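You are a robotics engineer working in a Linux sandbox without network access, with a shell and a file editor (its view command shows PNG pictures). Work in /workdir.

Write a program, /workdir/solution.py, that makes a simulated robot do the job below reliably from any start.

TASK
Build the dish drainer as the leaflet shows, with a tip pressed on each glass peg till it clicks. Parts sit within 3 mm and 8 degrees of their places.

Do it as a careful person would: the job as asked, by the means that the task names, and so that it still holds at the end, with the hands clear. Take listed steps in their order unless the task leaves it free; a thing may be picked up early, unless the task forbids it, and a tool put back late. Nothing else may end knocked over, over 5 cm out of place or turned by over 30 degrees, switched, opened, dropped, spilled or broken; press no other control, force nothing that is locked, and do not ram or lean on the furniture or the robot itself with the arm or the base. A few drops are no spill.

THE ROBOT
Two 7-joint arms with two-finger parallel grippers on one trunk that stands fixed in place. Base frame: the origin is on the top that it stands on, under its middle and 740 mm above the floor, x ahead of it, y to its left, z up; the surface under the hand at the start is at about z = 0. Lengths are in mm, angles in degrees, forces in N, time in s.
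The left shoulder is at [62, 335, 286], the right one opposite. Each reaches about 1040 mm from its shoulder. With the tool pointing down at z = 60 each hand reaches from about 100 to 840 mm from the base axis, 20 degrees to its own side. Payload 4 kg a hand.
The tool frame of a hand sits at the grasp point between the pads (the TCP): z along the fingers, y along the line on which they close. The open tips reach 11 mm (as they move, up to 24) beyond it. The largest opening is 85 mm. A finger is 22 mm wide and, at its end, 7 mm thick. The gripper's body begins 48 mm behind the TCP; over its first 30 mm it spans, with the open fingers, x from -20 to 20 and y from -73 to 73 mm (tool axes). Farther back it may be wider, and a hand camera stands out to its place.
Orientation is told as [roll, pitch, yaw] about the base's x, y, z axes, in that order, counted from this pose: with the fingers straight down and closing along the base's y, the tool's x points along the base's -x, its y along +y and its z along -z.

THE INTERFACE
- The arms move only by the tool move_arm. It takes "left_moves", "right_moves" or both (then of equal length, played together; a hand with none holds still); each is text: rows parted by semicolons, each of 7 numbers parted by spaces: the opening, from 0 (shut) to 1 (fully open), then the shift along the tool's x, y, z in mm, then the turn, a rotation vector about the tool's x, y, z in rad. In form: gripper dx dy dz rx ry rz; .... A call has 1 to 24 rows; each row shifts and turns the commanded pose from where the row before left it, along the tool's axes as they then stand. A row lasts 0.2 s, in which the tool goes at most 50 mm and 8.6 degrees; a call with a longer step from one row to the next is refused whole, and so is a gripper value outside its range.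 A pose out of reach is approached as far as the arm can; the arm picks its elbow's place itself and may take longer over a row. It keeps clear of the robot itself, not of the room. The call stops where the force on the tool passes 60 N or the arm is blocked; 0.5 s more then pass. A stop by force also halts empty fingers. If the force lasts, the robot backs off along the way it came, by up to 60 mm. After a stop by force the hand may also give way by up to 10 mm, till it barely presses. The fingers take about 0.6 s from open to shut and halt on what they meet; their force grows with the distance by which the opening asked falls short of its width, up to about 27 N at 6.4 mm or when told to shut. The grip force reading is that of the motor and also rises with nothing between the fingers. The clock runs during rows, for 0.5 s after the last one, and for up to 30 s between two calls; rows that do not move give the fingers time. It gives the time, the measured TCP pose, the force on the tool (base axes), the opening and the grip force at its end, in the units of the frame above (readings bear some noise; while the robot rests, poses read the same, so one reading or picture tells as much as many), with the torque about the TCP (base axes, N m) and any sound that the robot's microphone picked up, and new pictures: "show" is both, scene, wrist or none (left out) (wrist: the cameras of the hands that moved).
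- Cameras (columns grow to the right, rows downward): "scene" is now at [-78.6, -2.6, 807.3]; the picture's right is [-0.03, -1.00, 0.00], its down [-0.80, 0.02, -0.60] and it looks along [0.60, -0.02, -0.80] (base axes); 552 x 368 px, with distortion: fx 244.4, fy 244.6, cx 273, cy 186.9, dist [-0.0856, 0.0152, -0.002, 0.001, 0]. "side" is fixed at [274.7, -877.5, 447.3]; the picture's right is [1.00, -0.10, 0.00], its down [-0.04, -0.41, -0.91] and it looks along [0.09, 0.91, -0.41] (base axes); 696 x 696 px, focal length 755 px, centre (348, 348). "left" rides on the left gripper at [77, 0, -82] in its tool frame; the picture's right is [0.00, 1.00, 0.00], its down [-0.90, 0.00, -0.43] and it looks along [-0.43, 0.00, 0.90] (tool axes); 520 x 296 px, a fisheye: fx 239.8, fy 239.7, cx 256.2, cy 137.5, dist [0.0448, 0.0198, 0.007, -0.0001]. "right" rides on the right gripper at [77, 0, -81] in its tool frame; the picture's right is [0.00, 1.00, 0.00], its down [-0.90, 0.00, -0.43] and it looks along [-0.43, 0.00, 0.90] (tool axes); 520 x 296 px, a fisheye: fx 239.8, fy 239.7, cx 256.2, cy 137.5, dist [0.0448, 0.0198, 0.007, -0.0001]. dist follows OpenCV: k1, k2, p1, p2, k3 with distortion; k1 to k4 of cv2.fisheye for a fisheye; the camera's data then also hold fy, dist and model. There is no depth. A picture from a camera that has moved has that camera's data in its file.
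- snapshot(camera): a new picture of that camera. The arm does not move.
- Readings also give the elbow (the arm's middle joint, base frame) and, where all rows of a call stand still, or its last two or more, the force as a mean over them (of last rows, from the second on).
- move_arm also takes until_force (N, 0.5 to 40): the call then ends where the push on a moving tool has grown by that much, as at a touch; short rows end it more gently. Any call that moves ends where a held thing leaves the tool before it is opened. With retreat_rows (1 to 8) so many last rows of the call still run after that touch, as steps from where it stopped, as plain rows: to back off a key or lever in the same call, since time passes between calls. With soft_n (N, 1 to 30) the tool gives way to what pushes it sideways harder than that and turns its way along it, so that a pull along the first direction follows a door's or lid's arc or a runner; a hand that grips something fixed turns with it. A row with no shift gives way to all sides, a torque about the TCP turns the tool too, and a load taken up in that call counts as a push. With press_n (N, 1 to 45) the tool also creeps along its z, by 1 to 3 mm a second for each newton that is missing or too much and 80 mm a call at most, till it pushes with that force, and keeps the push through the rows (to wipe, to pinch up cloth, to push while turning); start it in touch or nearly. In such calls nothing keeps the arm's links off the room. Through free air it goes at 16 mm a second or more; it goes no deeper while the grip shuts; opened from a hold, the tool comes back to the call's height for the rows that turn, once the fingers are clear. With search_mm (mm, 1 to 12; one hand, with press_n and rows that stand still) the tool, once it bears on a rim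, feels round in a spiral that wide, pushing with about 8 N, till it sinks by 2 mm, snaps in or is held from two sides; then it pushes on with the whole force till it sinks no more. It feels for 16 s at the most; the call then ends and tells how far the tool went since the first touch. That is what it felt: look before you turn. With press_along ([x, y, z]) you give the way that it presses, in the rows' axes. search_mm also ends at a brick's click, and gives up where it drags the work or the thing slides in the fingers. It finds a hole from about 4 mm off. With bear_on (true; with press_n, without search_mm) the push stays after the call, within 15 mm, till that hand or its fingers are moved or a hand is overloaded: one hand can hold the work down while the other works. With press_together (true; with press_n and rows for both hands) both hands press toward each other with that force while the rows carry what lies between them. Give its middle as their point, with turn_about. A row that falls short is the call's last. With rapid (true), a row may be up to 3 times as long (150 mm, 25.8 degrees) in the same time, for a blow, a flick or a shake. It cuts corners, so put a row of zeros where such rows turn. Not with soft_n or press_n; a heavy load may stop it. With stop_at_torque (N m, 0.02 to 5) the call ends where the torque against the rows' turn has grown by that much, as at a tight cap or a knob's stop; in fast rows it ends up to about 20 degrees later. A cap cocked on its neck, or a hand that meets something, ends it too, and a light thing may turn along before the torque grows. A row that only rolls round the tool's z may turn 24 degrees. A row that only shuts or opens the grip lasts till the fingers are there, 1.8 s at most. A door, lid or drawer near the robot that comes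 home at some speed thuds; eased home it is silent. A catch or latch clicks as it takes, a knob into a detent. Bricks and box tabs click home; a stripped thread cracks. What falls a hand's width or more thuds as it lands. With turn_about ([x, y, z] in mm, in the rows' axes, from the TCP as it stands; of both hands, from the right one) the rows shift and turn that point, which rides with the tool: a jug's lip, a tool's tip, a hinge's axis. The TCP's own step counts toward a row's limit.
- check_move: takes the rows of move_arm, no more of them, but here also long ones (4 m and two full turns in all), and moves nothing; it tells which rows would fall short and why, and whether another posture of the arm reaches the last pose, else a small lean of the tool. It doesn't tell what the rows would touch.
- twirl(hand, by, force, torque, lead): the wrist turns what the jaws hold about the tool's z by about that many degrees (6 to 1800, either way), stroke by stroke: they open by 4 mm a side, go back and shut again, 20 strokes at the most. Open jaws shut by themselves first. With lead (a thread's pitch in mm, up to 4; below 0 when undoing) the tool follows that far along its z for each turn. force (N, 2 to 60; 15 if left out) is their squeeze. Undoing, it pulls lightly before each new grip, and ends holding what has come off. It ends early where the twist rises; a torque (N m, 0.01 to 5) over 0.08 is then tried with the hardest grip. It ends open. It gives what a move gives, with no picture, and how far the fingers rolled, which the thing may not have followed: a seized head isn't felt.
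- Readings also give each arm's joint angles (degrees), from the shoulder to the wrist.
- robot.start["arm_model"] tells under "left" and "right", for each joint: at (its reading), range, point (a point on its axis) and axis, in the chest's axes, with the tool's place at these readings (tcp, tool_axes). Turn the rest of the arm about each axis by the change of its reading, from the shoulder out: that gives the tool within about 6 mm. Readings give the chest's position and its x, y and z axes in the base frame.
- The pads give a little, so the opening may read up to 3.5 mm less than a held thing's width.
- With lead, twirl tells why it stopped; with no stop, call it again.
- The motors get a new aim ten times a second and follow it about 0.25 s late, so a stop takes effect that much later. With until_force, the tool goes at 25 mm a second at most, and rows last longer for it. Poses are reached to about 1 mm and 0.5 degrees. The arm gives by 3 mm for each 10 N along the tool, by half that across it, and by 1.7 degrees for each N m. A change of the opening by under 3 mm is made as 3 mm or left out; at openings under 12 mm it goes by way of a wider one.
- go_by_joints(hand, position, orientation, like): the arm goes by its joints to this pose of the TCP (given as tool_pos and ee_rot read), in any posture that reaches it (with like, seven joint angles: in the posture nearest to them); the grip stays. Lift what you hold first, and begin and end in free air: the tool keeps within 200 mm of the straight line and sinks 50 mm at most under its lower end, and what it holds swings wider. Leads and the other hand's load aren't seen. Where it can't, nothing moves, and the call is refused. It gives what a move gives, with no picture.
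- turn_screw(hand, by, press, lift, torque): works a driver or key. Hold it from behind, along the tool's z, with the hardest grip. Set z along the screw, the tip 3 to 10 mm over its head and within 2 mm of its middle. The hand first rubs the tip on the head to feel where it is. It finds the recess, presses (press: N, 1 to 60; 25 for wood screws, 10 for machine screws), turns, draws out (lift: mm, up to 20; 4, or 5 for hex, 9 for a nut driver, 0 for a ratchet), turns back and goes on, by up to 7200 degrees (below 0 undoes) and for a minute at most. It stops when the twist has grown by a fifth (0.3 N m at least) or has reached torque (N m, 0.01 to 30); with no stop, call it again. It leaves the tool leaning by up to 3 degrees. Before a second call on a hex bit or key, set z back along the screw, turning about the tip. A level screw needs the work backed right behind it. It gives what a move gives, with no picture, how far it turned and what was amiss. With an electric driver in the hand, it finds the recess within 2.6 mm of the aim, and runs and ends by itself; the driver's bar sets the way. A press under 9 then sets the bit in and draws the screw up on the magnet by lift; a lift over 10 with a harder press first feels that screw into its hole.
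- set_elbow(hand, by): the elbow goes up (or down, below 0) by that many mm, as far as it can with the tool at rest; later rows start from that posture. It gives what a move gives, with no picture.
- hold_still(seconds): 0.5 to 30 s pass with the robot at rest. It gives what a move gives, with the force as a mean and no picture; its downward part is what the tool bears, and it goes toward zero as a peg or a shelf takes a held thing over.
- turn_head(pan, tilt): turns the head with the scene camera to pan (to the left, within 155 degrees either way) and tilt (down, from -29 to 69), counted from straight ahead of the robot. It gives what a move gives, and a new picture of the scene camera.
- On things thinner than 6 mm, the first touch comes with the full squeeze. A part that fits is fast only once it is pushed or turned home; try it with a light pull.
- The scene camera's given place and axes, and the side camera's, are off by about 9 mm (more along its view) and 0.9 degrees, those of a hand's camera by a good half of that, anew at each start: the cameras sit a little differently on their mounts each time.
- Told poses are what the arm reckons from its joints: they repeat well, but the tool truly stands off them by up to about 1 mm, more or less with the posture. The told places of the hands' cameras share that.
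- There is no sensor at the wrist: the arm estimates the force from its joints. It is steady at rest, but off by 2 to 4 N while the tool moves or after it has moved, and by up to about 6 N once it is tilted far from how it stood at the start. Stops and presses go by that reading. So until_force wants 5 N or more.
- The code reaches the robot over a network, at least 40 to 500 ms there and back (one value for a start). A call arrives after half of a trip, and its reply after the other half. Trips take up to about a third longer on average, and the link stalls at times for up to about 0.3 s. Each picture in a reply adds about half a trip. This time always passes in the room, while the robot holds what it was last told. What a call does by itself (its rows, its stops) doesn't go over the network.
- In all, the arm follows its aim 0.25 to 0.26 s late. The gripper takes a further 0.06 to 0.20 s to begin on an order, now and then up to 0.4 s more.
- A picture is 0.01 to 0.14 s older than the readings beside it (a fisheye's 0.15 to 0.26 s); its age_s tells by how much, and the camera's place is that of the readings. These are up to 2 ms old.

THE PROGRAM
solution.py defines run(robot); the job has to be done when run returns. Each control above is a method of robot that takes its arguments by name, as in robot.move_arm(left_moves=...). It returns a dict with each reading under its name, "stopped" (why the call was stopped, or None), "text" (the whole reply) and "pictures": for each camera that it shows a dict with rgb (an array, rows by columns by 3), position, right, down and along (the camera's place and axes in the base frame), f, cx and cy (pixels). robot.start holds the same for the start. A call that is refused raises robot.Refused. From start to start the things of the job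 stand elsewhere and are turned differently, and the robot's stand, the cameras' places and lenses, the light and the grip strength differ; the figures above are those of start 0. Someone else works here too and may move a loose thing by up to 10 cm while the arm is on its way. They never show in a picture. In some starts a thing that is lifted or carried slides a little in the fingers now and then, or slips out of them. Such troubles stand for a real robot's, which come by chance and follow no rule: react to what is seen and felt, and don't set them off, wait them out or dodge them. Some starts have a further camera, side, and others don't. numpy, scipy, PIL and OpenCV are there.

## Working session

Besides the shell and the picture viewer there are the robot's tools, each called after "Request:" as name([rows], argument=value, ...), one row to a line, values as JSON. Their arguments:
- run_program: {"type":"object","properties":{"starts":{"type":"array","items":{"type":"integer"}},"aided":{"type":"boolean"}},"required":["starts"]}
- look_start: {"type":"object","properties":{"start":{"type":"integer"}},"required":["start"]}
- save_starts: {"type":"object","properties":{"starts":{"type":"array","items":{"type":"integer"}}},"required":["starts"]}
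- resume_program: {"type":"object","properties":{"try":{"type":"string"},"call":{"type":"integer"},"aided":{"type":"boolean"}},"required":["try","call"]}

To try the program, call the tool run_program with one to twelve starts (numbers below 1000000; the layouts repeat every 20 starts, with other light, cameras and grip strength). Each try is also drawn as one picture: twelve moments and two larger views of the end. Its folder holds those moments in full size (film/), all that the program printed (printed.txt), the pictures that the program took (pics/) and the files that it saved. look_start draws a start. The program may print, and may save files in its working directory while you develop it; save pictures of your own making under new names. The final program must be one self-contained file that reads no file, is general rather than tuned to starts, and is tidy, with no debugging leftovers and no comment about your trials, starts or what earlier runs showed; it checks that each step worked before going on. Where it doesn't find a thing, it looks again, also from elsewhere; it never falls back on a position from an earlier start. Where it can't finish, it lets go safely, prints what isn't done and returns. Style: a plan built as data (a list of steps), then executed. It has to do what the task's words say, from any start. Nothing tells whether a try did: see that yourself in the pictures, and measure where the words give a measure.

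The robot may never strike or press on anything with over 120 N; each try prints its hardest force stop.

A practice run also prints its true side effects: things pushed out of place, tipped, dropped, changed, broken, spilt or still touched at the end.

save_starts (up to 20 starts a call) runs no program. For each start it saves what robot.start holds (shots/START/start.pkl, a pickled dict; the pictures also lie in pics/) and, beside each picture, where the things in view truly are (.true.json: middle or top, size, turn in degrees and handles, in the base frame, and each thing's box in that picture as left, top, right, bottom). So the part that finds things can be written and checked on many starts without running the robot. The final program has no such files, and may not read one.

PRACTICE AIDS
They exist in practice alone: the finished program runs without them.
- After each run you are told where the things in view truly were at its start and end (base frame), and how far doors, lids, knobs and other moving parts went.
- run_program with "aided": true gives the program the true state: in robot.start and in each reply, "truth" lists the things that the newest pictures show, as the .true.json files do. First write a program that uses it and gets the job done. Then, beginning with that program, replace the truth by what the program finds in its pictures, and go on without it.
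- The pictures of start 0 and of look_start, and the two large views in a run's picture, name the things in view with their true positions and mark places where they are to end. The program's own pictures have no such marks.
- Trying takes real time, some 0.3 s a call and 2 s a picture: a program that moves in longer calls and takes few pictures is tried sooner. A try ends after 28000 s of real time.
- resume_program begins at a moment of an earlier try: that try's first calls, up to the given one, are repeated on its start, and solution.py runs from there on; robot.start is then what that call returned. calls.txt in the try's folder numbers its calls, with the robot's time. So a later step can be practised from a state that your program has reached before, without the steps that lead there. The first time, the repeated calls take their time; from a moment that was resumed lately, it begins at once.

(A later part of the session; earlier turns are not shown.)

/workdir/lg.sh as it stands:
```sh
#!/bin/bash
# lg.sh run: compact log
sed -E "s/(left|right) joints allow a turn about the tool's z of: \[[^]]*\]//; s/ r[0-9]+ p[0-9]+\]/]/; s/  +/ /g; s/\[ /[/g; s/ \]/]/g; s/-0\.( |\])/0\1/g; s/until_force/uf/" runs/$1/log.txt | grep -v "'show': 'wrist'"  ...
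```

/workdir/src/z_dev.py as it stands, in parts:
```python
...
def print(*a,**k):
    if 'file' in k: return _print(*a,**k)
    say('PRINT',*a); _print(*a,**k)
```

Request:
run_program(starts=[102,105,106,109,111,112,113,115,116,117,118,119])

```text
start 102: the program ran to its end; ended at 1282 s after 632 calls; force stops 0; side effects: none; picture: runs/018_start102/film.png
truly, at the start (base frame, mm): bamboo rail middle [100.0, 199.0, 18.0], turned -12.0 degrees; bamboo rail middle [242.0, 308.0, 22.0], turned -90.0 degrees; plate hoop middle [365.0, 392.0, 60.0], turned -90.0 degrees; plate hoop middle [365.0, 358.0, 60.0], turned -90.0 degrees; plate hoop middle [365.0, 324.0, 60.0], turned -90.0 degrees; plate hoop middle [365.0, 290.0, 60.0], turned -90.0 degrees; plate hoop middle [365.0, 256.0, 60.0], turned -90.0 degrees; plate hoop middle [365.0, 222.0, 60.0], turned -90.0 degrees; glass peg middle [413.0, -190.0, 60.0], turned -90.0 degrees; glass peg middle [413.0, -237.0, 60.0], turned -90.0 degrees; glass peg middle [413.0, -284.0, 60.0], turned -90.0 degrees; glass peg middle [413.0, -331.0, 60.0], turned -90.0 degrees; glass peg middle [413.0, -378.0, 60.0], turned -90.0 degrees; cutlery pot middle [295.0, -221.0, 50.0], turned 177.0 degrees; pot divider middle [308.0, -335.0, 58.0], turned -90.0 degrees; peg tip middle [192.0, -14.0, 21.0], turned 66.0 degrees
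truly, at the end (base frame, mm): bamboo rail middle [255.0, 52.0, 32.0], turned -90.0 degrees; bamboo rail middle [355.0, 51.0, 32.0], turned -90.0 degrees; plate hoop middle [305.0, 129.0, 70.0], turned -91.0 degrees; plate hoop middle [305.0, 98.0, 70.0], turned -91.0 degrees; plate hoop middle [305.0, 67.0, 70.0], turned -91.0 degrees; plate hoop middle [305.0, 35.0, 70.0], turned -91.0 degrees; plate hoop middle [304.0, 4.0, 70.0], turned -91.0 degrees; plate hoop middle [304.0, -26.0, 70.0], turned -91.0 degrees; glass peg middle [414.0, 137.0, 70.0], turned -31.0 degrees; glass peg middle [414.0, 73.0, 70.0], turned -60.0 degrees; glass peg middle [413.0, 9.0, 70.0], turned -61.0 degrees; glass peg middle [413.0, -55.0, 70.0], turned -88.0 degrees; glass peg middle [413.0, -119.0, 70.0], turned -27.0 degrees; cutlery pot middle [305.0, -102.0, 60.0], turned -90.0 degrees; pot divider middle [305.0, -102.0, 72.0], turned -90.0 degrees; peg tip middle [414.0, 73.0, 119.0], turned 66.0 degrees
tip 5: the fingers missed the peg tip
hoop 4: the plate hoop slipped out of the left hand
The dish drainer is built.

start 105: the program ran to its end; ended at 1474 s after 719 calls; force stops 0; side effects: none; picture: runs/018_start105/film.png
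truly, at the start (base frame, mm): bamboo rail middle [141.0, 185.0, 18.0], turned 166.0 degrees; bamboo rail middle [292.0, 258.0, 22.0], turned -90.0 degrees; plate hoop middle [415.0, 342.0, 60.0], turned -90.0 degrees; plate hoop middle [415.0, 308.0, 60.0], turned -90.0 degrees; plate hoop middle [415.0, 274.0, 60.0], turned -90.0 degrees; plate hoop middle [415.0, 240.0, 60.0], turned -90.0 degrees; plate hoop middle [415.0, 206.0, 60.0], turned -90.0 degrees; plate hoop middle [415.0, 172.0, 60.0], turned -90.0 degrees; glass peg middle [463.0, -240.0, 60.0], turned -90.0 degrees; glass peg middle [463.0, -287.0, 60.0], turned -90.0 degrees; glass peg middle [463.0, -334.0, 60.0], turned -90.0 degrees; glass peg middle [463.0, -381.0, 60.0], turned -90.0 degrees; glass peg middle [463.0, -428.0, 60.0], turned -90.0 degrees; cutlery pot middle [358.0, -275.0, 50.0], turned -90.0 degrees; pot divider middle [358.0, -385.0, 58.0], turned -90.0 degrees; peg tip middle [199.0, -97.0, 8.0], turned -90.0 degrees
truly, at the end (base frame, mm): bamboo rail middle [306.0, 2.0, 32.0], turned 90.0 degrees; bamboo rail middle [406.0, 2.0, 32.0], turned -90.0 degrees; plate hoop middle [355.0, 80.0, 70.0], turned -90.0 degrees; plate hoop middle [355.0, 49.0, 70.0], turned -90.0 degrees; plate hoop middle [355.0, 16.0, 70.0], turned -90.0 degrees; plate hoop middle [355.0, -13.0, 70.0], turned -90.0 degrees; plate hoop middle [355.0, -46.0, 70.0], turned -90.0 degrees; plate hoop middle [355.0, -77.0, 70.0], turned -90.0 degrees; glass peg middle [464.0, 88.0, 70.0], turned -30.0 degrees; glass peg middle [464.0, 24.0, 70.0], turned -60.0 degrees; glass peg middle [464.0, -40.0, 70.0], turned -58.0 degrees; glass peg middle [464.0, -104.0, 70.0], turned -60.0 degrees; glass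 peg middle [464.0, -168.0, 70.0], turned -60.0 degrees; cutlery pot middle [356.0, -152.0, 60.0], turned -90.0 degrees; pot divider middle [356.0, -153.0, 72.0], turned -90.0 degrees; peg tip middle [464.0, -168.0, 119.0], turned -4.0 degrees
tip 1: the left arm has no free way to its goal
tip 3: the peg tip does not go in
tip 4: things are not as they were last seen round the peg tip
The dish drainer is built.

start 106: the program ran to its end; ended at 1173 s after 621 calls; force stops 0; side effects: none; picture: runs/018_start106/film.png
truly, at the start (base frame, mm): bamboo rail middle [185.0, 303.0, 18.0], turned -117.0 degrees; bamboo rail middle [292.0, 358.0, 22.0], turned -90.0 degrees; plate hoop middle [415.0, 442.0, 60.0], turned -90.0 degrees; plate hoop middle [415.0, 408.0, 60.0], turned -90.0 degrees; plate hoop middle [415.0, 374.0, 60.0], turned -90.0 degrees; plate hoop middle [415.0, 340.0, 60.0], turned -90.0 degrees; plate hoop middle [415.0, 306.0, 60.0], turned -90.0 degrees; plate hoop middle [415.0, 272.0, 60.0], turned -90.0 degrees; glass peg middle [463.0, -140.0, 60.0], turned -90.0 degrees; glass peg middle [463.0, -187.0, 60.0], turned -90.0 degrees; glass peg middle [463.0, -234.0, 60.0], turned -90.0 degrees; glass peg middle [463.0, -281.0, 60.0], turned -90.0 degrees; glass peg middle [463.0, -328.0, 60.0], turned -90.0 degrees; cutlery pot middle [358.0, -175.0, 50.0], turned -90.0 degrees; pot divider middle [358.0, -285.0, 58.0], turned -90.0 degrees; peg tip middle [235.0, 96.0, 21.0], turned -32.0 degrees
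truly, at the end (base frame, mm): bamboo rail middle [305.0, 102.0, 32.0], turned -90.0 degrees; bamboo rail middle [405.0, 102.0, 32.0], turned -90.0 degrees; plate hoop middle [355.0, 178.0, 70.0], turned -90.0 degrees; plate hoop middle [355.0, 149.0, 70.0], turned -90.0 degrees; plate hoop middle [355.0, 119.0, 70.0], turned -90.0 degrees; plate hoop middle [355.0, 87.0, 70.0], turned -90.0 degrees; plate hoop middle [355.0, 56.0, 70.0], turned -90.0 degrees; plate hoop middle [356.0, 26.0, 70.0], turned -90.0 degrees; glass peg middle [464.0, 188.0, 70.0], turned -90.0 degrees; glass peg middle [464.0, 124.0, 70.0], turned -90.0 degrees; glass peg middle [464.0, 60.0, 70.0], turned -90.0 degrees; glass peg middle [464.0, -4.0, 70.0], turned -57.0 degrees; glass peg middle [464.0, -68.0, 70.0], turned -63.0 degrees; cutlery pot middle [356.0, -52.0, 60.0], turned -90.0 degrees; pot divider middle [356.0, -53.0, 72.0], turned -90.0 degrees; peg tip middle [464.0, 188.0, 119.0], turned -55.0 degrees
The dish drainer is built.

start 109: the program ran to its end; ended at 1191 s after 622 calls; force stops 0; side effects: none; picture: runs/018_start109/film.png
truly, at the start (base frame, mm): bamboo rail middle [220.0, 241.0, 22.0], turned 89.0 degrees; bamboo rail middle [317.0, 419.0, 22.0], turned 100.0 degrees; plate hoop middle [415.0, 492.0, 60.0], turned -90.0 degrees; plate hoop middle [415.0, 458.0, 60.0], turned -90.0 degrees; plate hoop middle [415.0, 424.0, 60.0], turned -90.0 degrees; plate hoop middle [415.0, 390.0, 60.0], turned -90.0 degrees; plate hoop middle [415.0, 356.0, 60.0], turned -90.0 degrees; plate hoop middle [415.0, 322.0, 60.0], turned -90.0 degrees; glass peg middle [463.0, -90.0, 60.0], turned -90.0 degrees; glass peg middle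 [463.0, -137.0, 60.0], turned -90.0 degrees; glass peg middle [463.0, -184.0, 60.0], turned -90.0 degrees; glass peg middle [463.0, -231.0, 60.0], turned -90.0 degrees; glass peg middle [463.0, -278.0, 60.0], turned -90.0 degrees; cutlery pot middle [381.0, -115.0, 50.0], turned 166.0 degrees; pot divider middle [358.0, -235.0, 58.0], turned -90.0 degrees; peg tip middle [218.0, -285.0, 21.0], turned -68.0 degrees
truly, at the end (base frame, mm): bamboo rail middle [405.0, 152.0, 32.0], turned 90.0 degrees; bamboo rail middle [305.0, 152.0, 32.0], turned 90.0 degrees; plate hoop middle [355.0, 230.0, 70.0], turned -90.0 degrees; plate hoop middle [355.0, 197.0, 70.0], turned -90.0 degrees; plate hoop middle [355.0, 168.0, 70.0], turned -90.0 degrees; plate hoop middle [355.0, 135.0, 70.0], turned -90.0 degrees; plate hoop middle [355.0, 105.0, 70.0], turned -90.0 degrees; plate hoop middle [355.0, 73.0, 70.0], turned -90.0 degrees; glass peg middle [464.0, 238.0, 70.0], turned -3.0 degrees; glass peg middle [464.0, 174.0, 70.0], turned -90.0 degrees; glass peg middle [464.0, 110.0, 70.0], turned -90.0 degrees; glass peg middle [464.0, 46.0, 70.0], turned -88.0 degrees; glass peg middle [464.0, -18.0, 70.0], turned -30.0 degrees; cutlery pot middle [356.0, -2.0, 60.0], turned -90.0 degrees; pot divider middle [357.0, -3.0, 72.0], turned -90.0 degrees; peg tip middle [464.0, 46.0, 119.0], turned -9.0 degrees
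pot: things are not as they were last seen round the cutlery pot
The dish drainer is built.

start 111: the program ran to its end; ended at 1651 s after 802 calls; force stops 0; side effects: none; picture: runs/018_start111/film.png
truly, at the start (base frame, mm): bamboo rail middle [240.0, 324.0, 22.0], turned 82.0 degrees; bamboo rail middle [292.0, 308.0, 22.0], turned -90.0 degrees; plate hoop middle [415.0, 392.0, 60.0], turned -90.0 degrees; plate hoop middle [415.0, 358.0, 60.0], turned -90.0 degrees; plate hoop middle [415.0, 324.0, 60.0], turned -90.0 degrees; plate hoop middle [415.0, 290.0, 60.0], turned -90.0 degrees; plate hoop middle [415.0, 256.0, 60.0], turned -90.0 degrees; plate hoop middle [415.0, 222.0, 60.0], turned -90.0 degrees; glass peg middle [463.0, -190.0, 60.0], turned -90.0 degrees; glass peg middle [463.0, -237.0, 60.0], turned -90.0 degrees; glass peg middle [463.0, -284.0, 60.0], turned -90.0 degrees; glass peg middle [463.0, -331.0, 60.0], turned -90.0 degrees; glass peg middle [463.0, -378.0, 60.0], turned -90.0 degrees; cutlery pot middle [372.0, -240.0, 50.0], turned 148.0 degrees; pot divider middle [358.0, -335.0, 58.0], turned -90.0 degrees; peg tip middle [216.0, 96.0, 21.0], turned -9.0 degrees
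truly, at the end (base frame, mm): bamboo rail middle [306.0, 52.0, 32.0], turned 90.0 degrees; bamboo rail middle [406.0, 52.0, 32.0], turned -90.0 degrees; plate hoop middle [356.0, 131.0, 70.0], turned -90.0 degrees; plate hoop middle [356.0, 99.0, 70.0], turned -90.0 degrees; plate hoop middle [356.0, 68.0, 70.0], turned -90.0 degrees; plate hoop middle [356.0, 37.0, 70.0], turned -90.0 degrees; plate hoop middle [356.0, 7.0, 70.0], turned -90.0 degrees; plate hoop middle [356.0, -24.0, 70.0], turned -90.0 degrees; glass peg middle [464.0, 138.0, 70.0], turned -31.0 degrees; glass peg middle [464.0, 74.0, 70.0], turned -60.0 degrees; glass peg middle [463.0, 10.0, 70.0], turned -60.0 degrees; glass peg middle [463.0, -54.0, 70.0], turned -60.0 degrees; glass peg middle [464.0, -118.0, 70.0], turned -56.0 degrees; cutlery pot middle [356.0, -102.0, 60.0], turned 90.0 degrees; pot divider middle [357.0, -102.0, 72.0], turned -90.0 degrees; peg tip middle [464.0, 138.0, 119.0], turned -39.0 degrees
tip 4: the fingers missed the peg tip
divider: the pot divider does not go in
divider: the pot divider does not go in
divider: the pot divider does not go in
divider: the pot divider did not touch where it should
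divider: the right arm has no free way to its goal
The dish drainer is built.

start 112: the program ran to its end; ended at 1293 s after 674 calls; force stops 0; side effects: none; picture: runs/018_start112/film.png
truly, at the start (base frame, mm): bamboo rail middle [182.0, 155.0, 19.0], turned 46.0 degrees; bamboo rail middle [292.0, 158.0, 22.0], turned -90.0 degrees; plate hoop middle [415.0, 242.0, 60.0], turned -90.0 degrees; plate hoop middle [415.0, 208.0, 60.0], turned -90.0 degrees; plate hoop middle [415.0, 174.0, 60.0], turned -90.0 degrees; plate hoop middle [415.0, 140.0, 60.0], turned -90.0 degrees; plate hoop middle [415.0, 106.0, 60.0], turned -90.0 degrees; plate hoop middle [415.0, 72.0, 60.0], turned -90.0 degrees; glass peg middle [463.0, -340.0, 60.0], turned -90.0 degrees; glass peg middle [463.0, -387.0, 60.0], turned -90.0 degrees; glass peg middle [463.0, -434.0, 60.0], turned -90.0 degrees; glass peg middle [463.0, -481.0, 60.0], turned -90.0 degrees; glass peg middle [463.0, -528.0, 60.0], turned -90.0 degrees; cutlery pot middle [305.0, -452.0, 50.0], turned 7.0 degrees; pot divider middle [358.0, -485.0, 58.0], turned -90.0 degrees; peg tip middle [158.0, -372.0, 10.0], turned -169.0 degrees
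truly, at the end (base frame, mm): bamboo rail middle [306.0, -98.0, 32.0], turned -90.0 degrees; bamboo rail middle [406.0, -98.0, 32.0], turned -90.0 degrees; plate hoop middle [356.0, -22.0, 70.0], turned -90.0 degrees; plate hoop middle [355.0, -51.0, 70.0], turned -90.0 degrees; plate hoop middle [356.0, -81.0, 70.0], turned -90.0 degrees; plate hoop middle [356.0, -113.0, 70.0], turned -90.0 degrees; plate hoop middle [356.0, -145.0, 70.0], turned -90.0 degrees; plate hoop middle [355.0, -175.0, 70.0], turned -90.0 degrees; glass peg middle [464.0, -12.0, 70.0], turned -90.0 degrees; glass peg middle [464.0, -76.0, 70.0], turned -89.0 degrees; glass peg middle [464.0, -140.0, 70.0], turned -89.0 degrees; glass peg middle [464.0, -204.0, 70.0], turned -90.0 degrees; glass peg middle [464.0, -268.0, 70.0], turned -59.0 degrees; cutlery pot middle [356.0, -252.0, 60.0], turned 90.0 degrees; pot divider middle [355.0, -253.0, 72.0], turned -90.0 degrees; peg tip middle [464.0, -76.0, 119.0], turned -169.0 degrees
tip 4: the fingers missed the peg tip
The dish drainer is built.

start 113: the program ran to its end; ended at 1344 s after 649 calls; force stops 0; side effects: none; picture: runs/018_start113/film.png
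truly, at the start (base frame, mm): bamboo rail middle [137.0, 161.0, 11.0], turned 88.0 degrees; bamboo rail middle [292.0, 258.0, 22.0], turned -90.0 degrees; plate hoop middle [415.0, 342.0, 60.0], turned -90.0 degrees; plate hoop middle [415.0, 308.0, 60.0], turned -90.0 degrees; plate hoop middle [415.0, 274.0, 60.0], turned -90.0 degrees; plate hoop middle [415.0, 240.0, 60.0], turned -90.0 degrees; plate hoop middle [415.0, 206.0, 60.0], turned -90.0 degrees; plate hoop middle [415.0, 172.0, 60.0], turned -90.0 degrees; glass peg middle [463.0, -240.0, 60.0], turned -90.0 degrees; glass peg middle [463.0, -287.0, 60.0], turned -90.0 degrees; glass peg middle [463.0, -334.0, 60.0], turned -90.0 degrees; glass peg middle [463.0, -381.0, 60.0], turned -90.0 degrees; glass peg middle [463.0, -428.0, 60.0], turned -90.0 degrees; cutlery pot middle [380.0, -287.0, 50.0], turned -45.0 degrees; pot divider middle [358.0, -385.0, 58.0], turned -90.0 degrees; peg tip middle [142.0, -320.0, 10.0], turned 95.0 degrees
truly, at the end (base frame, mm): bamboo rail middle [306.0, 2.0, 32.0], turned 90.0 degrees; bamboo rail middle [406.0, 2.0, 32.0], turned -90.0 degrees; plate hoop middle [355.0, 78.0, 70.0], turned -90.0 degrees; plate hoop middle [356.0, 47.0, 70.0], turned -90.0 degrees; plate hoop middle [355.0, 18.0, 70.0], turned -90.0 degrees; plate hoop middle [355.0, -14.0, 70.0], turned -90.0 degrees; plate hoop middle [355.0, -45.0, 70.0], turned -90.0 degrees; plate hoop middle [356.0, -77.0, 70.0], turned -90.0 degrees; glass peg middle [464.0, 88.0, 70.0], turned -90.0 degrees; glass peg middle [464.0, 24.0, 70.0], turned -60.0 degrees; glass peg middle [464.0, -40.0, 70.0], turned -89.0 degrees; glass peg middle [464.0, -104.0, 70.0], turned -91.0 degrees; glass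 peg middle [464.0, -168.0, 70.0], turned -30.0 degrees; cutlery pot middle [356.0, -152.0, 60.0], turned -90.0 degrees; pot divider middle [355.0, -153.0, 72.0], turned -90.0 degrees; peg tip middle [464.0, -168.0, 119.0], turned 156.0 degrees
tip 1: things are not as they were last seen round the peg tip
divider: the pot divider does not go in
The dish drainer is built.

start 115: the program ran to its end; ended at 1102 s after 573 calls; force stops 0; side effects: none; picture: runs/018_start115/film.png
truly, at the start (base frame, mm): bamboo rail middle [193.0, 360.0, 19.0], turned -119.0 degrees; bamboo rail middle [315.0, 478.0, 22.0], turned 99.0 degrees; plate hoop middle [415.0, 492.0, 60.0], turned -90.0 degrees; plate hoop middle [415.0, 457.0, 60.0], turned -90.0 degrees; plate hoop middle [415.0, 423.0, 60.0], turned -90.0 degrees; plate hoop middle [415.0, 389.0, 60.0], turned -90.0 degrees; plate hoop middle [415.0, 355.0, 60.0], turned -90.0 degrees; plate hoop middle [415.0, 321.0, 60.0], turned -90.0 degrees; glass peg middle [463.0, -90.0, 60.0], turned -90.0 degrees; glass peg middle [463.0, -137.0, 60.0], turned -90.0 degrees; glass peg middle [463.0, -184.0, 60.0], turned -90.0 degrees; glass peg middle [463.0, -231.0, 60.0], turned -90.0 degrees; glass peg middle [463.0, -278.0, 60.0], turned -90.0 degrees; cutlery pot middle [381.0, -161.0, 50.0], turned -91.0 degrees; pot divider middle [358.0, -235.0, 58.0], turned -90.0 degrees; peg tip middle [175.0, -14.0, 10.0], turned 125.0 degrees
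truly, at the end (base frame, mm): bamboo rail middle [305.0, 152.0, 32.0], turned 90.0 degrees; bamboo rail middle [405.0, 152.0, 32.0], turned -90.0 degrees; plate hoop middle [355.0, 229.0, 70.0], turned -90.0 degrees; plate hoop middle [355.0, 199.0, 70.0], turned -90.0 degrees; plate hoop middle [356.0, 166.0, 70.0], turned -90.0 degrees; plate hoop middle [355.0, 137.0, 70.0], turned -90.0 degrees; plate hoop middle [355.0, 104.0, 70.0], turned -90.0 degrees; plate hoop middle [355.0, 73.0, 70.0], turned -90.0 degrees; glass peg middle [464.0, 238.0, 70.0], turned -1.0 degrees; glass peg middle [464.0, 174.0, 70.0], turned -90.0 degrees; glass peg middle [464.0, 110.0, 70.0], turned -90.0 degrees; glass peg middle [464.0, 46.0, 70.0], turned -90.0 degrees; glass peg middle [463.0, -18.0, 70.0], turned -31.0 degrees; cutlery pot middle [355.0, -3.0, 60.0], turned -90.0 degrees; pot divider middle [355.0, -3.0, 72.0], turned -90.0 degrees; peg tip middle [464.0, 110.0, 119.0], turned -176.0 degrees
The dish drainer is built.

start 116: the program ran to its end; ended at 1256 s after 629 calls; force stops 0; side effects: none; picture: runs/018_start116/film.png
truly, at the start (base frame, mm): bamboo rail middle [177.0, 187.0, 11.0], turned 98.0 degrees; bamboo rail middle [287.0, 462.0, 22.0], turned -82.0 degrees; plate hoop middle [415.0, 442.0, 60.0], turned -90.0 degrees; plate hoop middle [415.0, 408.0, 60.0], turned -90.0 degrees; plate hoop middle [415.0, 374.0, 60.0], turned -90.0 degrees; plate hoop middle [415.0, 340.0, 60.0], turned -90.0 degrees; plate hoop middle [415.0, 306.0, 60.0], turned -90.0 degrees; plate hoop middle [415.0, 272.0, 60.0], turned -90.0 degrees; glass peg middle [463.0, -140.0, 60.0], turned -90.0 degrees; glass peg middle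 [463.0, -187.0, 60.0], turned -90.0 degrees; glass peg middle [463.0, -234.0, 60.0], turned -90.0 degrees; glass peg middle [463.0, -281.0, 60.0], turned -90.0 degrees; glass peg middle [463.0, -328.0, 60.0], turned -90.0 degrees; cutlery pot middle [317.0, -185.0, 50.0], turned -1.0 degrees; pot divider middle [358.0, -285.0, 58.0], turned -90.0 degrees; peg tip middle [179.0, -150.0, 10.0], turned -153.0 degrees
truly, at the end (base frame, mm): bamboo rail middle [405.0, 101.0, 32.0], turned 90.0 degrees; bamboo rail middle [305.0, 102.0, 32.0], turned -90.0 degrees; plate hoop middle [355.0, 179.0, 70.0], turned -90.0 degrees; plate hoop middle [355.0, 149.0, 70.0], turned -90.0 degrees; plate hoop middle [355.0, 118.0, 70.0], turned -90.0 degrees; plate hoop middle [354.0, 88.0, 70.0], turned -90.0 degrees; plate hoop middle [354.0, 57.0, 70.0], turned -90.0 degrees; plate hoop middle [354.0, 25.0, 70.0], turned -90.0 degrees; glass peg middle [464.0, 187.0, 70.0], turned -61.0 degrees; glass peg middle [463.0, 123.0, 70.0], turned -60.0 degrees; glass peg middle [463.0, 59.0, 70.0], turned -60.0 degrees; glass peg middle [462.0, -5.0, 70.0], turned -91.0 degrees; glass peg middle [462.0, -69.0, 70.0], turned -33.0 degrees; cutlery pot middle [354.0, -53.0, 60.0], turned 90.0 degrees; pot divider middle [354.0, -53.0, 72.0], turned -90.0 degrees; peg tip middle [462.0, -69.0, 119.0], turned 72.0 degrees
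The dish drainer is built.

start 117: the program ran to its end; ended at 1413 s after 628 calls; force stops 0; side effects: none; picture: runs/018_start117/film.png
truly, at the start (base frame, mm): bamboo rail middle [172.0, 118.0, 17.0], turned 114.0 degrees; bamboo rail middle [304.0, 277.0, 22.0], turned -107.0 degrees; plate hoop middle [415.0, 242.0, 60.0], turned -90.0 degrees; plate hoop middle [415.0, 207.0, 60.0], turned -90.0 degrees; plate hoop middle [415.0, 173.0, 60.0], turned -90.0 degrees; plate hoop middle [415.0, 139.0, 60.0], turned -90.0 degrees; plate hoop middle [415.0, 105.0, 60.0], turned -90.0 degrees; plate hoop middle [415.0, 71.0, 60.0], turned -90.0 degrees; glass peg middle [463.0, -340.0, 60.0], turned -90.0 degrees; glass peg middle [463.0, -387.0, 60.0], turned -90.0 degrees; glass peg middle [463.0, -434.0, 60.0], turned -90.0 degrees; glass peg middle [463.0, -481.0, 60.0], turned -90.0 degrees; glass peg middle [463.0, -528.0, 60.0], turned -90.0 degrees; cutlery pot middle [387.0, -409.0, 50.0], turned 96.0 degrees; pot divider middle [358.0, -485.0, 58.0], turned -90.0 degrees; peg tip middle [158.0, -354.0, 10.0], turned -76.0 degrees
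truly, at the end (base frame, mm): bamboo rail middle [406.0, -98.0, 32.0], turned 90.0 degrees; bamboo rail middle [306.0, -98.0, 32.0], turned -90.0 degrees; plate hoop middle [355.0, -19.0, 70.0], turned -90.0 degrees; plate hoop middle [356.0, -50.0, 70.0], turned -90.0 degrees; plate hoop middle [356.0, -84.0, 70.0], turned -90.0 degrees; plate hoop middle [355.0, -112.0, 70.0], turned -90.0 degrees; plate hoop middle [356.0, -145.0, 70.0], turned -90.0 degrees; plate hoop middle [356.0, -176.0, 70.0], turned -90.0 degrees; glass peg middle [464.0, -12.0, 70.0], turned -60.0 degrees; glass peg middle [464.0, -76.0, 70.0], turned -59.0 degrees; glass peg middle [464.0, -140.0, 70.0], turned -60.0 degrees; glass peg middle [464.0, -204.0, 70.0], turned -90.0 degrees; glass peg middle [465.0, -268.0, 70.0], turned -30.0 degrees; cutlery pot middle [357.0, -253.0, 60.0], turned 90.0 degrees; pot divider middle [356.0, -253.0, 72.0], turned -90.0 degrees; peg tip middle [464.0, -140.0, 119.0], turned -46.0 degrees
The dish drainer is built.

start 118: the program ran to its end; ended at 1240 s after 641 calls; force stops 0; side effects: none; picture: runs/018_start118/film.png
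truly, at the start (base frame, mm): bamboo rail middle [169.0, 576.0, 17.0], turned -67.0 degrees; bamboo rail middle [292.0, 558.0, 22.0], turned -90.0 degrees; plate hoop middle [415.0, 642.0, 60.0], turned -90.0 degrees; plate hoop middle [415.0, 607.0, 60.0], turned -90.0 degrees; plate hoop middle [415.0, 573.0, 60.0], turned -90.0 degrees; plate hoop middle [415.0, 539.0, 60.0], turned -90.0 degrees; plate hoop middle [415.0, 505.0, 60.0], turned -90.0 degrees; plate hoop middle [415.0, 471.0, 60.0], turned -90.0 degrees; glass peg middle [463.0, 60.0, 60.0], turned -90.0 degrees; glass peg middle [463.0, 13.0, 60.0], turned -90.0 degrees; glass peg middle [463.0, -34.0, 60.0], turned -90.0 degrees; glass peg middle [463.0, -81.0, 60.0], turned -90.0 degrees; glass peg middle [463.0, -128.0, 60.0], turned -90.0 degrees; cutlery pot middle [291.0, 9.0, 50.0], turned 57.0 degrees; pot divider middle [358.0, -85.0, 58.0], turned -90.0 degrees; peg tip middle [218.0, 192.0, 21.0], turned -4.0 degrees
truly, at the end (base frame, mm): bamboo rail middle [306.0, 302.0, 32.0], turned 90.0 degrees; bamboo rail middle [406.0, 302.0, 32.0], turned -90.0 degrees; plate hoop middle [356.0, 378.0, 70.0], turned -90.0 degrees; plate hoop middle [356.0, 347.0, 70.0], turned -90.0 degrees; plate hoop middle [356.0, 318.0, 70.0], turned -90.0 degrees; plate hoop middle [356.0, 286.0, 70.0], turned -90.0 degrees; plate hoop middle [356.0, 255.0, 70.0], turned -90.0 degrees; plate hoop middle [356.0, 223.0, 70.0], turned -90.0 degrees; glass peg middle [464.0, 388.0, 70.0], turned -30.0 degrees; glass peg middle [464.0, 324.0, 70.0], turned -30.0 degrees; glass peg middle [464.0, 260.0, 70.0], turned -30.0 degrees; glass peg middle [464.0, 196.0, 70.0], turned -31.0 degrees; glass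 peg middle [464.0, 132.0, 70.0], turned -59.0 degrees; cutlery pot middle [356.0, 147.0, 60.0], turned 90.0 degrees; pot divider middle [356.0, 147.0, 72.0], turned -90.0 degrees; peg tip middle [464.0, 388.0, 119.0], turned -4.0 degrees
rail 2: things are not as they were last seen round the bamboo rail
rail 2: the bamboo rail slipped out of the left hand
The dish drainer is built.

start 119: the program ran to its end; ended at 1257 s after 611 calls; force stops 0; side effects: none; picture: runs/018_start119/film.png
truly, at the start (base frame, mm): bamboo rail middle [167.0, 405.0, 11.0], turned -89.0 degrees; bamboo rail middle [292.0, 408.0, 22.0], turned -90.0 degrees; plate hoop middle [415.0, 492.0, 60.0], turned -90.0 degrees; plate hoop middle [415.0, 458.0, 60.0], turned -90.0 degrees; plate hoop middle [415.0, 424.0, 60.0], turned -90.0 degrees; plate hoop middle [415.0, 390.0, 60.0], turned -90.0 degrees; plate hoop middle [415.0, 356.0, 60.0], turned -90.0 degrees; plate hoop middle [415.0, 322.0, 60.0], turned -90.0 degrees; glass peg middle [463.0, -90.0, 60.0], turned -90.0 degrees; glass peg middle [463.0, -137.0, 60.0], turned -90.0 degrees; glass peg middle [463.0, -184.0, 60.0], turned -90.0 degrees; glass peg middle [463.0, -231.0, 60.0], turned -90.0 degrees; glass peg middle [463.0, -278.0, 60.0], turned -90.0 degrees; cutlery pot middle [389.0, -147.0, 50.0], turned 180.0 degrees; pot divider middle [358.0, -235.0, 58.0], turned -90.0 degrees; peg tip middle [252.0, 209.0, 21.0], turned -164.0 degrees
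truly, at the end (base frame, mm): bamboo rail middle [305.0, 152.0, 32.0], turned 90.0 degrees; bamboo rail middle [405.0, 151.0, 32.0], turned 90.0 degrees; plate hoop middle [355.0, 231.0, 70.0], turned -91.0 degrees; plate hoop middle [355.0, 199.0, 70.0], turned -91.0 degrees; plate hoop middle [355.0, 167.0, 70.0], turned -91.0 degrees; plate hoop middle [355.0, 135.0, 70.0], turned -91.0 degrees; plate hoop middle [355.0, 106.0, 70.0], turned -90.0 degrees; plate hoop middle [355.0, 73.0, 70.0], turned -91.0 degrees; glass peg middle [464.0, 238.0, 70.0], turned 0.0 degrees; glass peg middle [464.0, 173.0, 70.0], turned -86.0 degrees; glass peg middle [463.0, 109.0, 70.0], turned -90.0 degrees; glass peg middle [463.0, 45.0, 70.0], turned -90.0 degrees; glass peg middle [463.0, -18.0, 70.0], turned -31.0 degrees; cutlery pot middle [356.0, -3.0, 60.0], turned -90.0 degrees; pot divider middle [356.0, -3.0, 72.0], turned -90.0 degrees; peg tip middle [464.0, 238.0, 119.0], turned 166.0 degrees
The dish drainer is built.
```

```bash
cd /workdir; ls runs/018_start102 runs/018_start102/film; for d in runs/018_*; do echo $d $(grep -c "heard:.*\(snap\|click\)" $d/replies.txt) $(grep -o "heard:.*" $d/replies.txt | sed 's/[0-9.]\+//g' | sort | uniq -c | tr '\n' ';' | tr -s ' ' | cut -c1-220); done; python3 -c "
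import cv2; print(cv2.imread('runs/018_start102/film.png').shape)"
```

```text
runs/018_start102:
calls.txt
film
film.png
log.txt
pics
printed.txt
replies.txt
solution.py
start.pkl
views

runs/018_start102/film:
00_0s.png
01_56s.png
02_134s.png
03_251s.png
04_358s.png
05_490s.png
06_609s.png
07_688s.png
08_769s.png
09_975s.png
10_1079s.png
11_1282s.png
runs/018_start102 5 5 heard: snap;
runs/018_start105 5 5 heard: snap;
runs/018_start106 5 5 heard: snap;
runs/018_start109 5 5 heard: snap;
runs/018_start111 5 5 heard: snap;
runs/018_start112 5 5 heard: snap;
runs/018_start113 5 5 heard: snap;
runs/018_start115 5 5 heard: snap;
runs/018_start116 5 5 heard: snap;
runs/018_start117 5 5 heard: snap;
runs/018_start118 5 5 heard: snap;
runs/018_start119 5 5 heard: snap;
(1000, 1280, 3)
```

View /workdir/runs/018_start111/film.png

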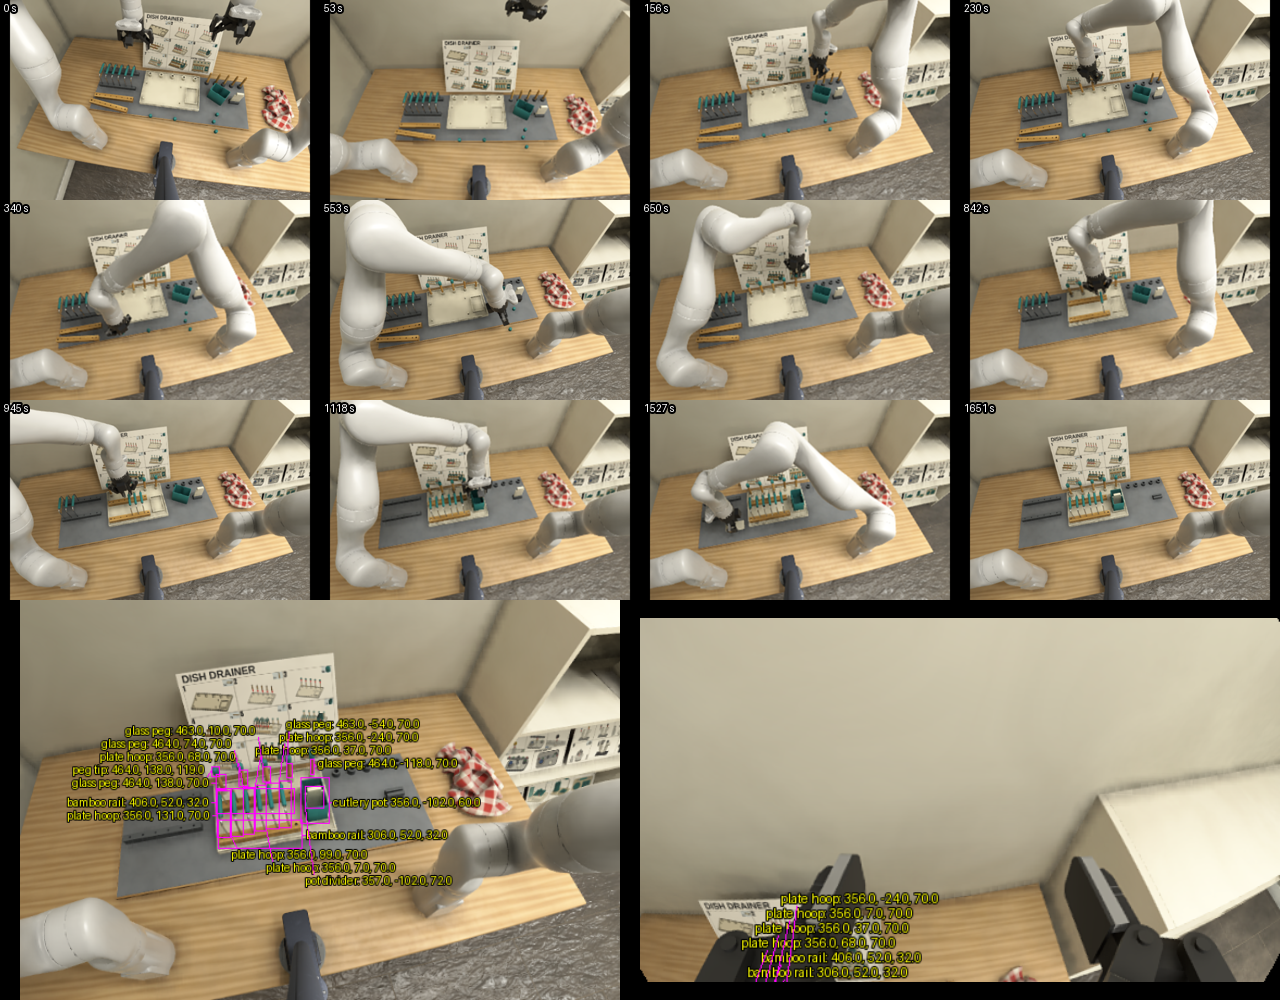

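```bash
cd /workdir && ./lg.sh 018_start111 150 | sed -n '/===== divider/,$p' | head -70 | cut -c1-150
```

```text
[1118s c556] ===== divider
[1118s c556] job 0.1s divider[358.0, -334.3, 58.9] tilt0 yaw-0 d0 L1.00 right g0 cost1.23 pick tilt0 cam90 place tilt0 cam90
[1136s c561] view 104 (0.1s)
[1144s c565] taken w 11.9 load [0. -0.4 -0.1 0. 0. 0.]
[1145s c566] mv 3 {} foot [3.4 -233.1 98.3 -0.2 -0.6 -0.4] F [0.4 -0.3 0.] w 11.9
[1149s c568] mv 2 {} foot [-0.7 -0.5 85.9 0.1 0 -0.2] F [-0.6 1.5 0.9] w 11.9
[1150s c569] align 105 load [0.3 -0.4 -0.7 0.2 1.9 0.9] tool [0.5 0.9 -0.5] ok 0.76
[1153s c570] mv 5 {'uf': 7} foot [0.4 -0.6 78. -0.2 -0.2 -0.1] F [0.4 -0.3 2.8] w 11.9
[1154s c571] align 106 load [0. 0. 0.2 0 -0.7 0.1] tool [-0.1 0.3 -0.4] ok 0.80
[1157s c572] mv 3 {'uf': 7} foot [0.4 0. 74.9 -0.3 0.1 -0.1] F [0.4 0.3 3.3] w 11.9
[1159s c573] mv 9 {'uf': 7} foot [0.2 -0.2 74.9 -0.4 0. 0.1] F [0.5 -0.3 1.4] w 11.9 stopped in row 6 (right hand): F
[1160s c574] mv 1 {} foot [0.1 0.4 77.1 0.1 0 0.2] F [1. 0. 1.2] w 11.9
[1161s c575] align 107 load [0.4 -0.1 -0.2 0 -0.4 0.2] tool [0.5 0.3 0.1] ok 0.80
[1163s c576] mv 4 {'uf': 7} foot [3.4 0. 75.1 -0.4 0.2 -0.3] F [0.3 0.8 1.9] w 11.9
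[1165s c577] mv 13 {'uf': 7} foot [3.2 -0.4 75.1 -0.5 0.2 -0.3] F [0.3 0.1 1.4] w 11.9 stopped in row 6 (right hand): F
[1165s c577] gauge [-1.4 0.1 3.1]
[1166s c578] mv 2 {} foot [3.3 -1.7 77. -0.4 0.2 -0.3] F [0. -0.9 0.8] w 11.9
[1168s c579] align 108 load [-0.7 0 -0.9 0 -0.4 0.5] tool [0.2 0.1 -0.2] ok 0.85
[1170s c580] mv 4 {'uf': 7} foot [0.1 -0.6 74.6 -0.1 0.2 -0.1] F [-0.5 -1.1 1.2] w 11.9
[1172s c581] mv 9 {'uf': 7} foot [0.2 -0.6 71.6 -0.2 0.1 -0.2] F [0.4 -1.1 2.4] w 11.9 stopped in row 8 (right hand): F
[1174s c582] mv 2 {} foot [0.2 0.1 77.1 -0.1 0.2 -0.1] F [0.4 -1.5 0.4] w 11.9
[1175s c583] align 109 load [1. 0.1 0.7 0.1 1.1 -0.5] tool [0 0 0.] ok 0.83
[1177s c584] mv 3 {'uf': 7} foot [0.2 -1.1 74.6 0.2 0.1 0.1] F [-0.9 -1. 1.3] w 11.9
[1179s c585] mv 9 {'uf': 7} foot [-0.1 -1.2 72.6 0. 0. 0.2] F [-0.4 -0.1 3.] w 11.9 stopped in row 7 (right hand): F
[1180s c586] mv 2 {} foot [0. -0.9 77. 0.1 0. 0.2] F [-0.2 0. 1.2] w 11.9
[1182s c587] align 110 load [-0.9 0 -0.6 -0.1 -1.4 0.4] tool [0. 0.1 0.3] ok 0.84
[1184s c588] mv 4 {'uf': 7} foot [-0.3 1.2 75. 0. -0.2 -0.3] F [0.8 0.1 2.] w 11.9
[1187s c589] mv 9 {'uf': 7} foot [0.1 1.3 71.2 0. -0.2 -0.3] F [0.3 0.6 3.3] w 11.9 stopped in row 8 (right hand): F
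[1188s c590] mv 2 {} foot [0.1 1.3 77. 0.1 -0.3 -0.3] F [0.6 0.2 0.6] w 11.9
[1189s c591] align 111 load [0.4 0 0.2 0 0.6 -0.1] tool [0 0.2 -0.2] ok 0.82
[1191s c592] mv 3 {'uf': 7} foot [0.9 -0.6 74.4 0.2 0.3 0] F [0.8 1.8 0.9] w 11.9
[1194s c593] mv 9 {'uf': 7} foot [0.9 -0.3 71.4 0.2 0.3 0] F [-0.4 1.3 2.1] w 11.9 stopped in row 8 (right hand): F
[1195s c594] mv 2 {} foot [1.1 0. 77.4 0.2 0.2 0] F [-0.2 0.4 0.] w 11.9
[1196s c595] align 112 load [1.3 0.1 0.6 0.1 1. -0.6] tool [0 -0.2 0.7] ok 0.79
[1198s c596] mv 3 {'uf': 7} foot [-0.9 0. 74.4 0. 0.1 0.2] F [-1.2 0.2 0.7] w 11.9
[1201s c597] mv 9 {'uf': 7} foot [-2. -0.6 72.2 -0.1 0.2 0.2] F [-0.7 -0.2 1.8] w 11.9 stopped in row 8 (right hand): F
[1202s c598] mv 2 {} foot [-1.7 -0.2 76.6 0. 0.1 0.2] F [-0.3 0.1 0.6] w 11.9
[1203s c599] align 113 load [-1.7 -0.1 -0.8 -0.1 -1.6 0.8] tool [0 -0.2 0.2] ok 0.81
[1205s c600] mv 3 {'uf': 7} foot [0.1 -3.2 75. -0.3 -0.1 -0.2] F [-0.4 0.5 0.6] w 11.9
[1208s c601] mv 10 {'uf': 7} foot [0.8 -1.8 71.6 -0.3 -0.1 -0.2] F [-0.1 0.7 1.9] w 11.9 stopped in row 10 (right hand): F
[1209s c602] mv 2 {} foot [0.7 -2.8 76.3 -0.3 -0.2 -0.2] F [2.2 0. 0.6] w 11.9
[1210s c603] align 114 load [-0.2 0 -0.1 0 0.2 0] tool [0.3 0.1 -0.7] ok 0.84
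[1213s c604] mv 5 {'uf': 7} foot [0.1 2.4 75. -0.1 -0.4 -0.1] F [-0.9 -0.1 0.6] w 11.9
[1215s c605] mv 10 {'uf': 7} foot [-0.1 2.2 72.8 -0.1 -0.4 -0.1] F [0.5 0.7 1.2] w 11.9 stopped in row 7 (right hand): F
[1216s c606] mv 2 {} foot [0.1 2.6 77.6 0 -0.4 -0.1] F [0.2 -0.1 0.1] w 11.9
[1217s c607] align 115 load [0.3 0 0. 0 0. 0.1] tool [-0.2 -0.1 0.5] ok 0.85
[1220s c608] mv 4 {'uf': 7} foot [1.6 -0.7 75.6 -0.3 -0.2 -0.2] F [0.4 -0.1 1.4] w 11.9
[1223s c609] mv 10 {'uf': 7} foot [2.2 -0.6 71.6 -0.4 -0.2 -0.2] F [-0.4 -0.7 2.3] w 11.9 stopped in row 9 (right hand): F
[1224s c610] mv 2 {} foot [2. 0. 77.4 -0.2 -0.3 -0.2] F [-0.2 0.4 1.] w 11.9
[1225s c611] align 116 load [0.8 0.1 0.6 0.2 1.4 -0.5] tool [-0.2 -0.1 0.5] ok 0.81
[1227s c612] mv 4 {'uf': 7} foot [-2.9 0.3 74.2 0.3 0.3 0.2] F [1. 0.9 0.6] w 11.9
[1230s c613] mv 9 {'uf': 7} foot [-2.6 -0.3 72.6 0.3 0.3 0.2] F [0.6 0.2 1.8] w 11.9 stopped in row 6 (right hand): F
[1231s c614] mv 2 {} foot [-2.4 0.2 77. 0.4 0.2 0.2] F [0.1 0.5 1.1] w 11.9
[1231s c614] PRINT divider: the pot divider does not go in
[1237s c618] align 117 load [-1.3 0.1 -0.5 -0.1 -1.2 0.1] tool [-0.3 0.5 0.] ok 0.74
[1240s c620] align 118 load [0.9 -0.1 0.2 0 -0.6 0.] tool [0 0.1 -0.2] ok 0.78
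[1244s c622] ! move_arm stopped in row 6 (right hand): the force on the tool changed by as much as was asked; the commanded pose now lies on the row's
[1246s c624] align 119 load [-0.5 0. -0.3 0 0.3 -0.1] tool [0 0.1 0.1] ok 0.82
[1250s c626] ! move_arm stopped in row 6 (right hand): the force on the tool changed by as much as was asked; the commanded pose now lies on the row's
[1250s c626] gauge [-0.6 0. 1.4]
[1252s c628] align 120 load [-0.5 0.1 -0.7 0.1 0.2 0.2] tool [0 0 0.2] ok 0.86
[1256s c630] ! move_arm stopped in row 7 (right hand): the force on the tool changed by as much as was asked; the commanded pose now lies on the row's
[1258s c632] align 121 load [0. 0. 0 0 0.2 -0.1] tool [0. 0 0.1] ok 0.75
[1262s c634] ! move_arm stopped in row 7 (right hand): the force on the tool changed by as much as was asked; the commanded pose now lies on the row's
[1264s c636] align 122 load [0.5 0. 0.2 0. -0.3 0.1] tool [0. 0. 0.] ok 0.75
[1268s c638] ! move_arm stopped in row 7 (right hand): the force on the tool changed by as much as was asked; the commanded pose now lies on the row's
[1270s c640] align 123 load [0.6 -0.1 0.2 -0.1 -0.2 -0.1] tool [0 0.1 0.2] ok 0.78
[1274s c642] ! move_arm stopped in row 8 (right hand): the force on the tool changed by as much as was asked; the commanded pose now lies on the row's
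[1277s c644] align 124 load [-1.1 0 -0.4 0. 0.5 0.2] tool [0.1 0.1 0.1] ok 0.78
[1281s c646] ! move_arm stopped in row 8 (right hand): the force on the tool changed by as much as was asked; the commanded pose now lies on the row's
```

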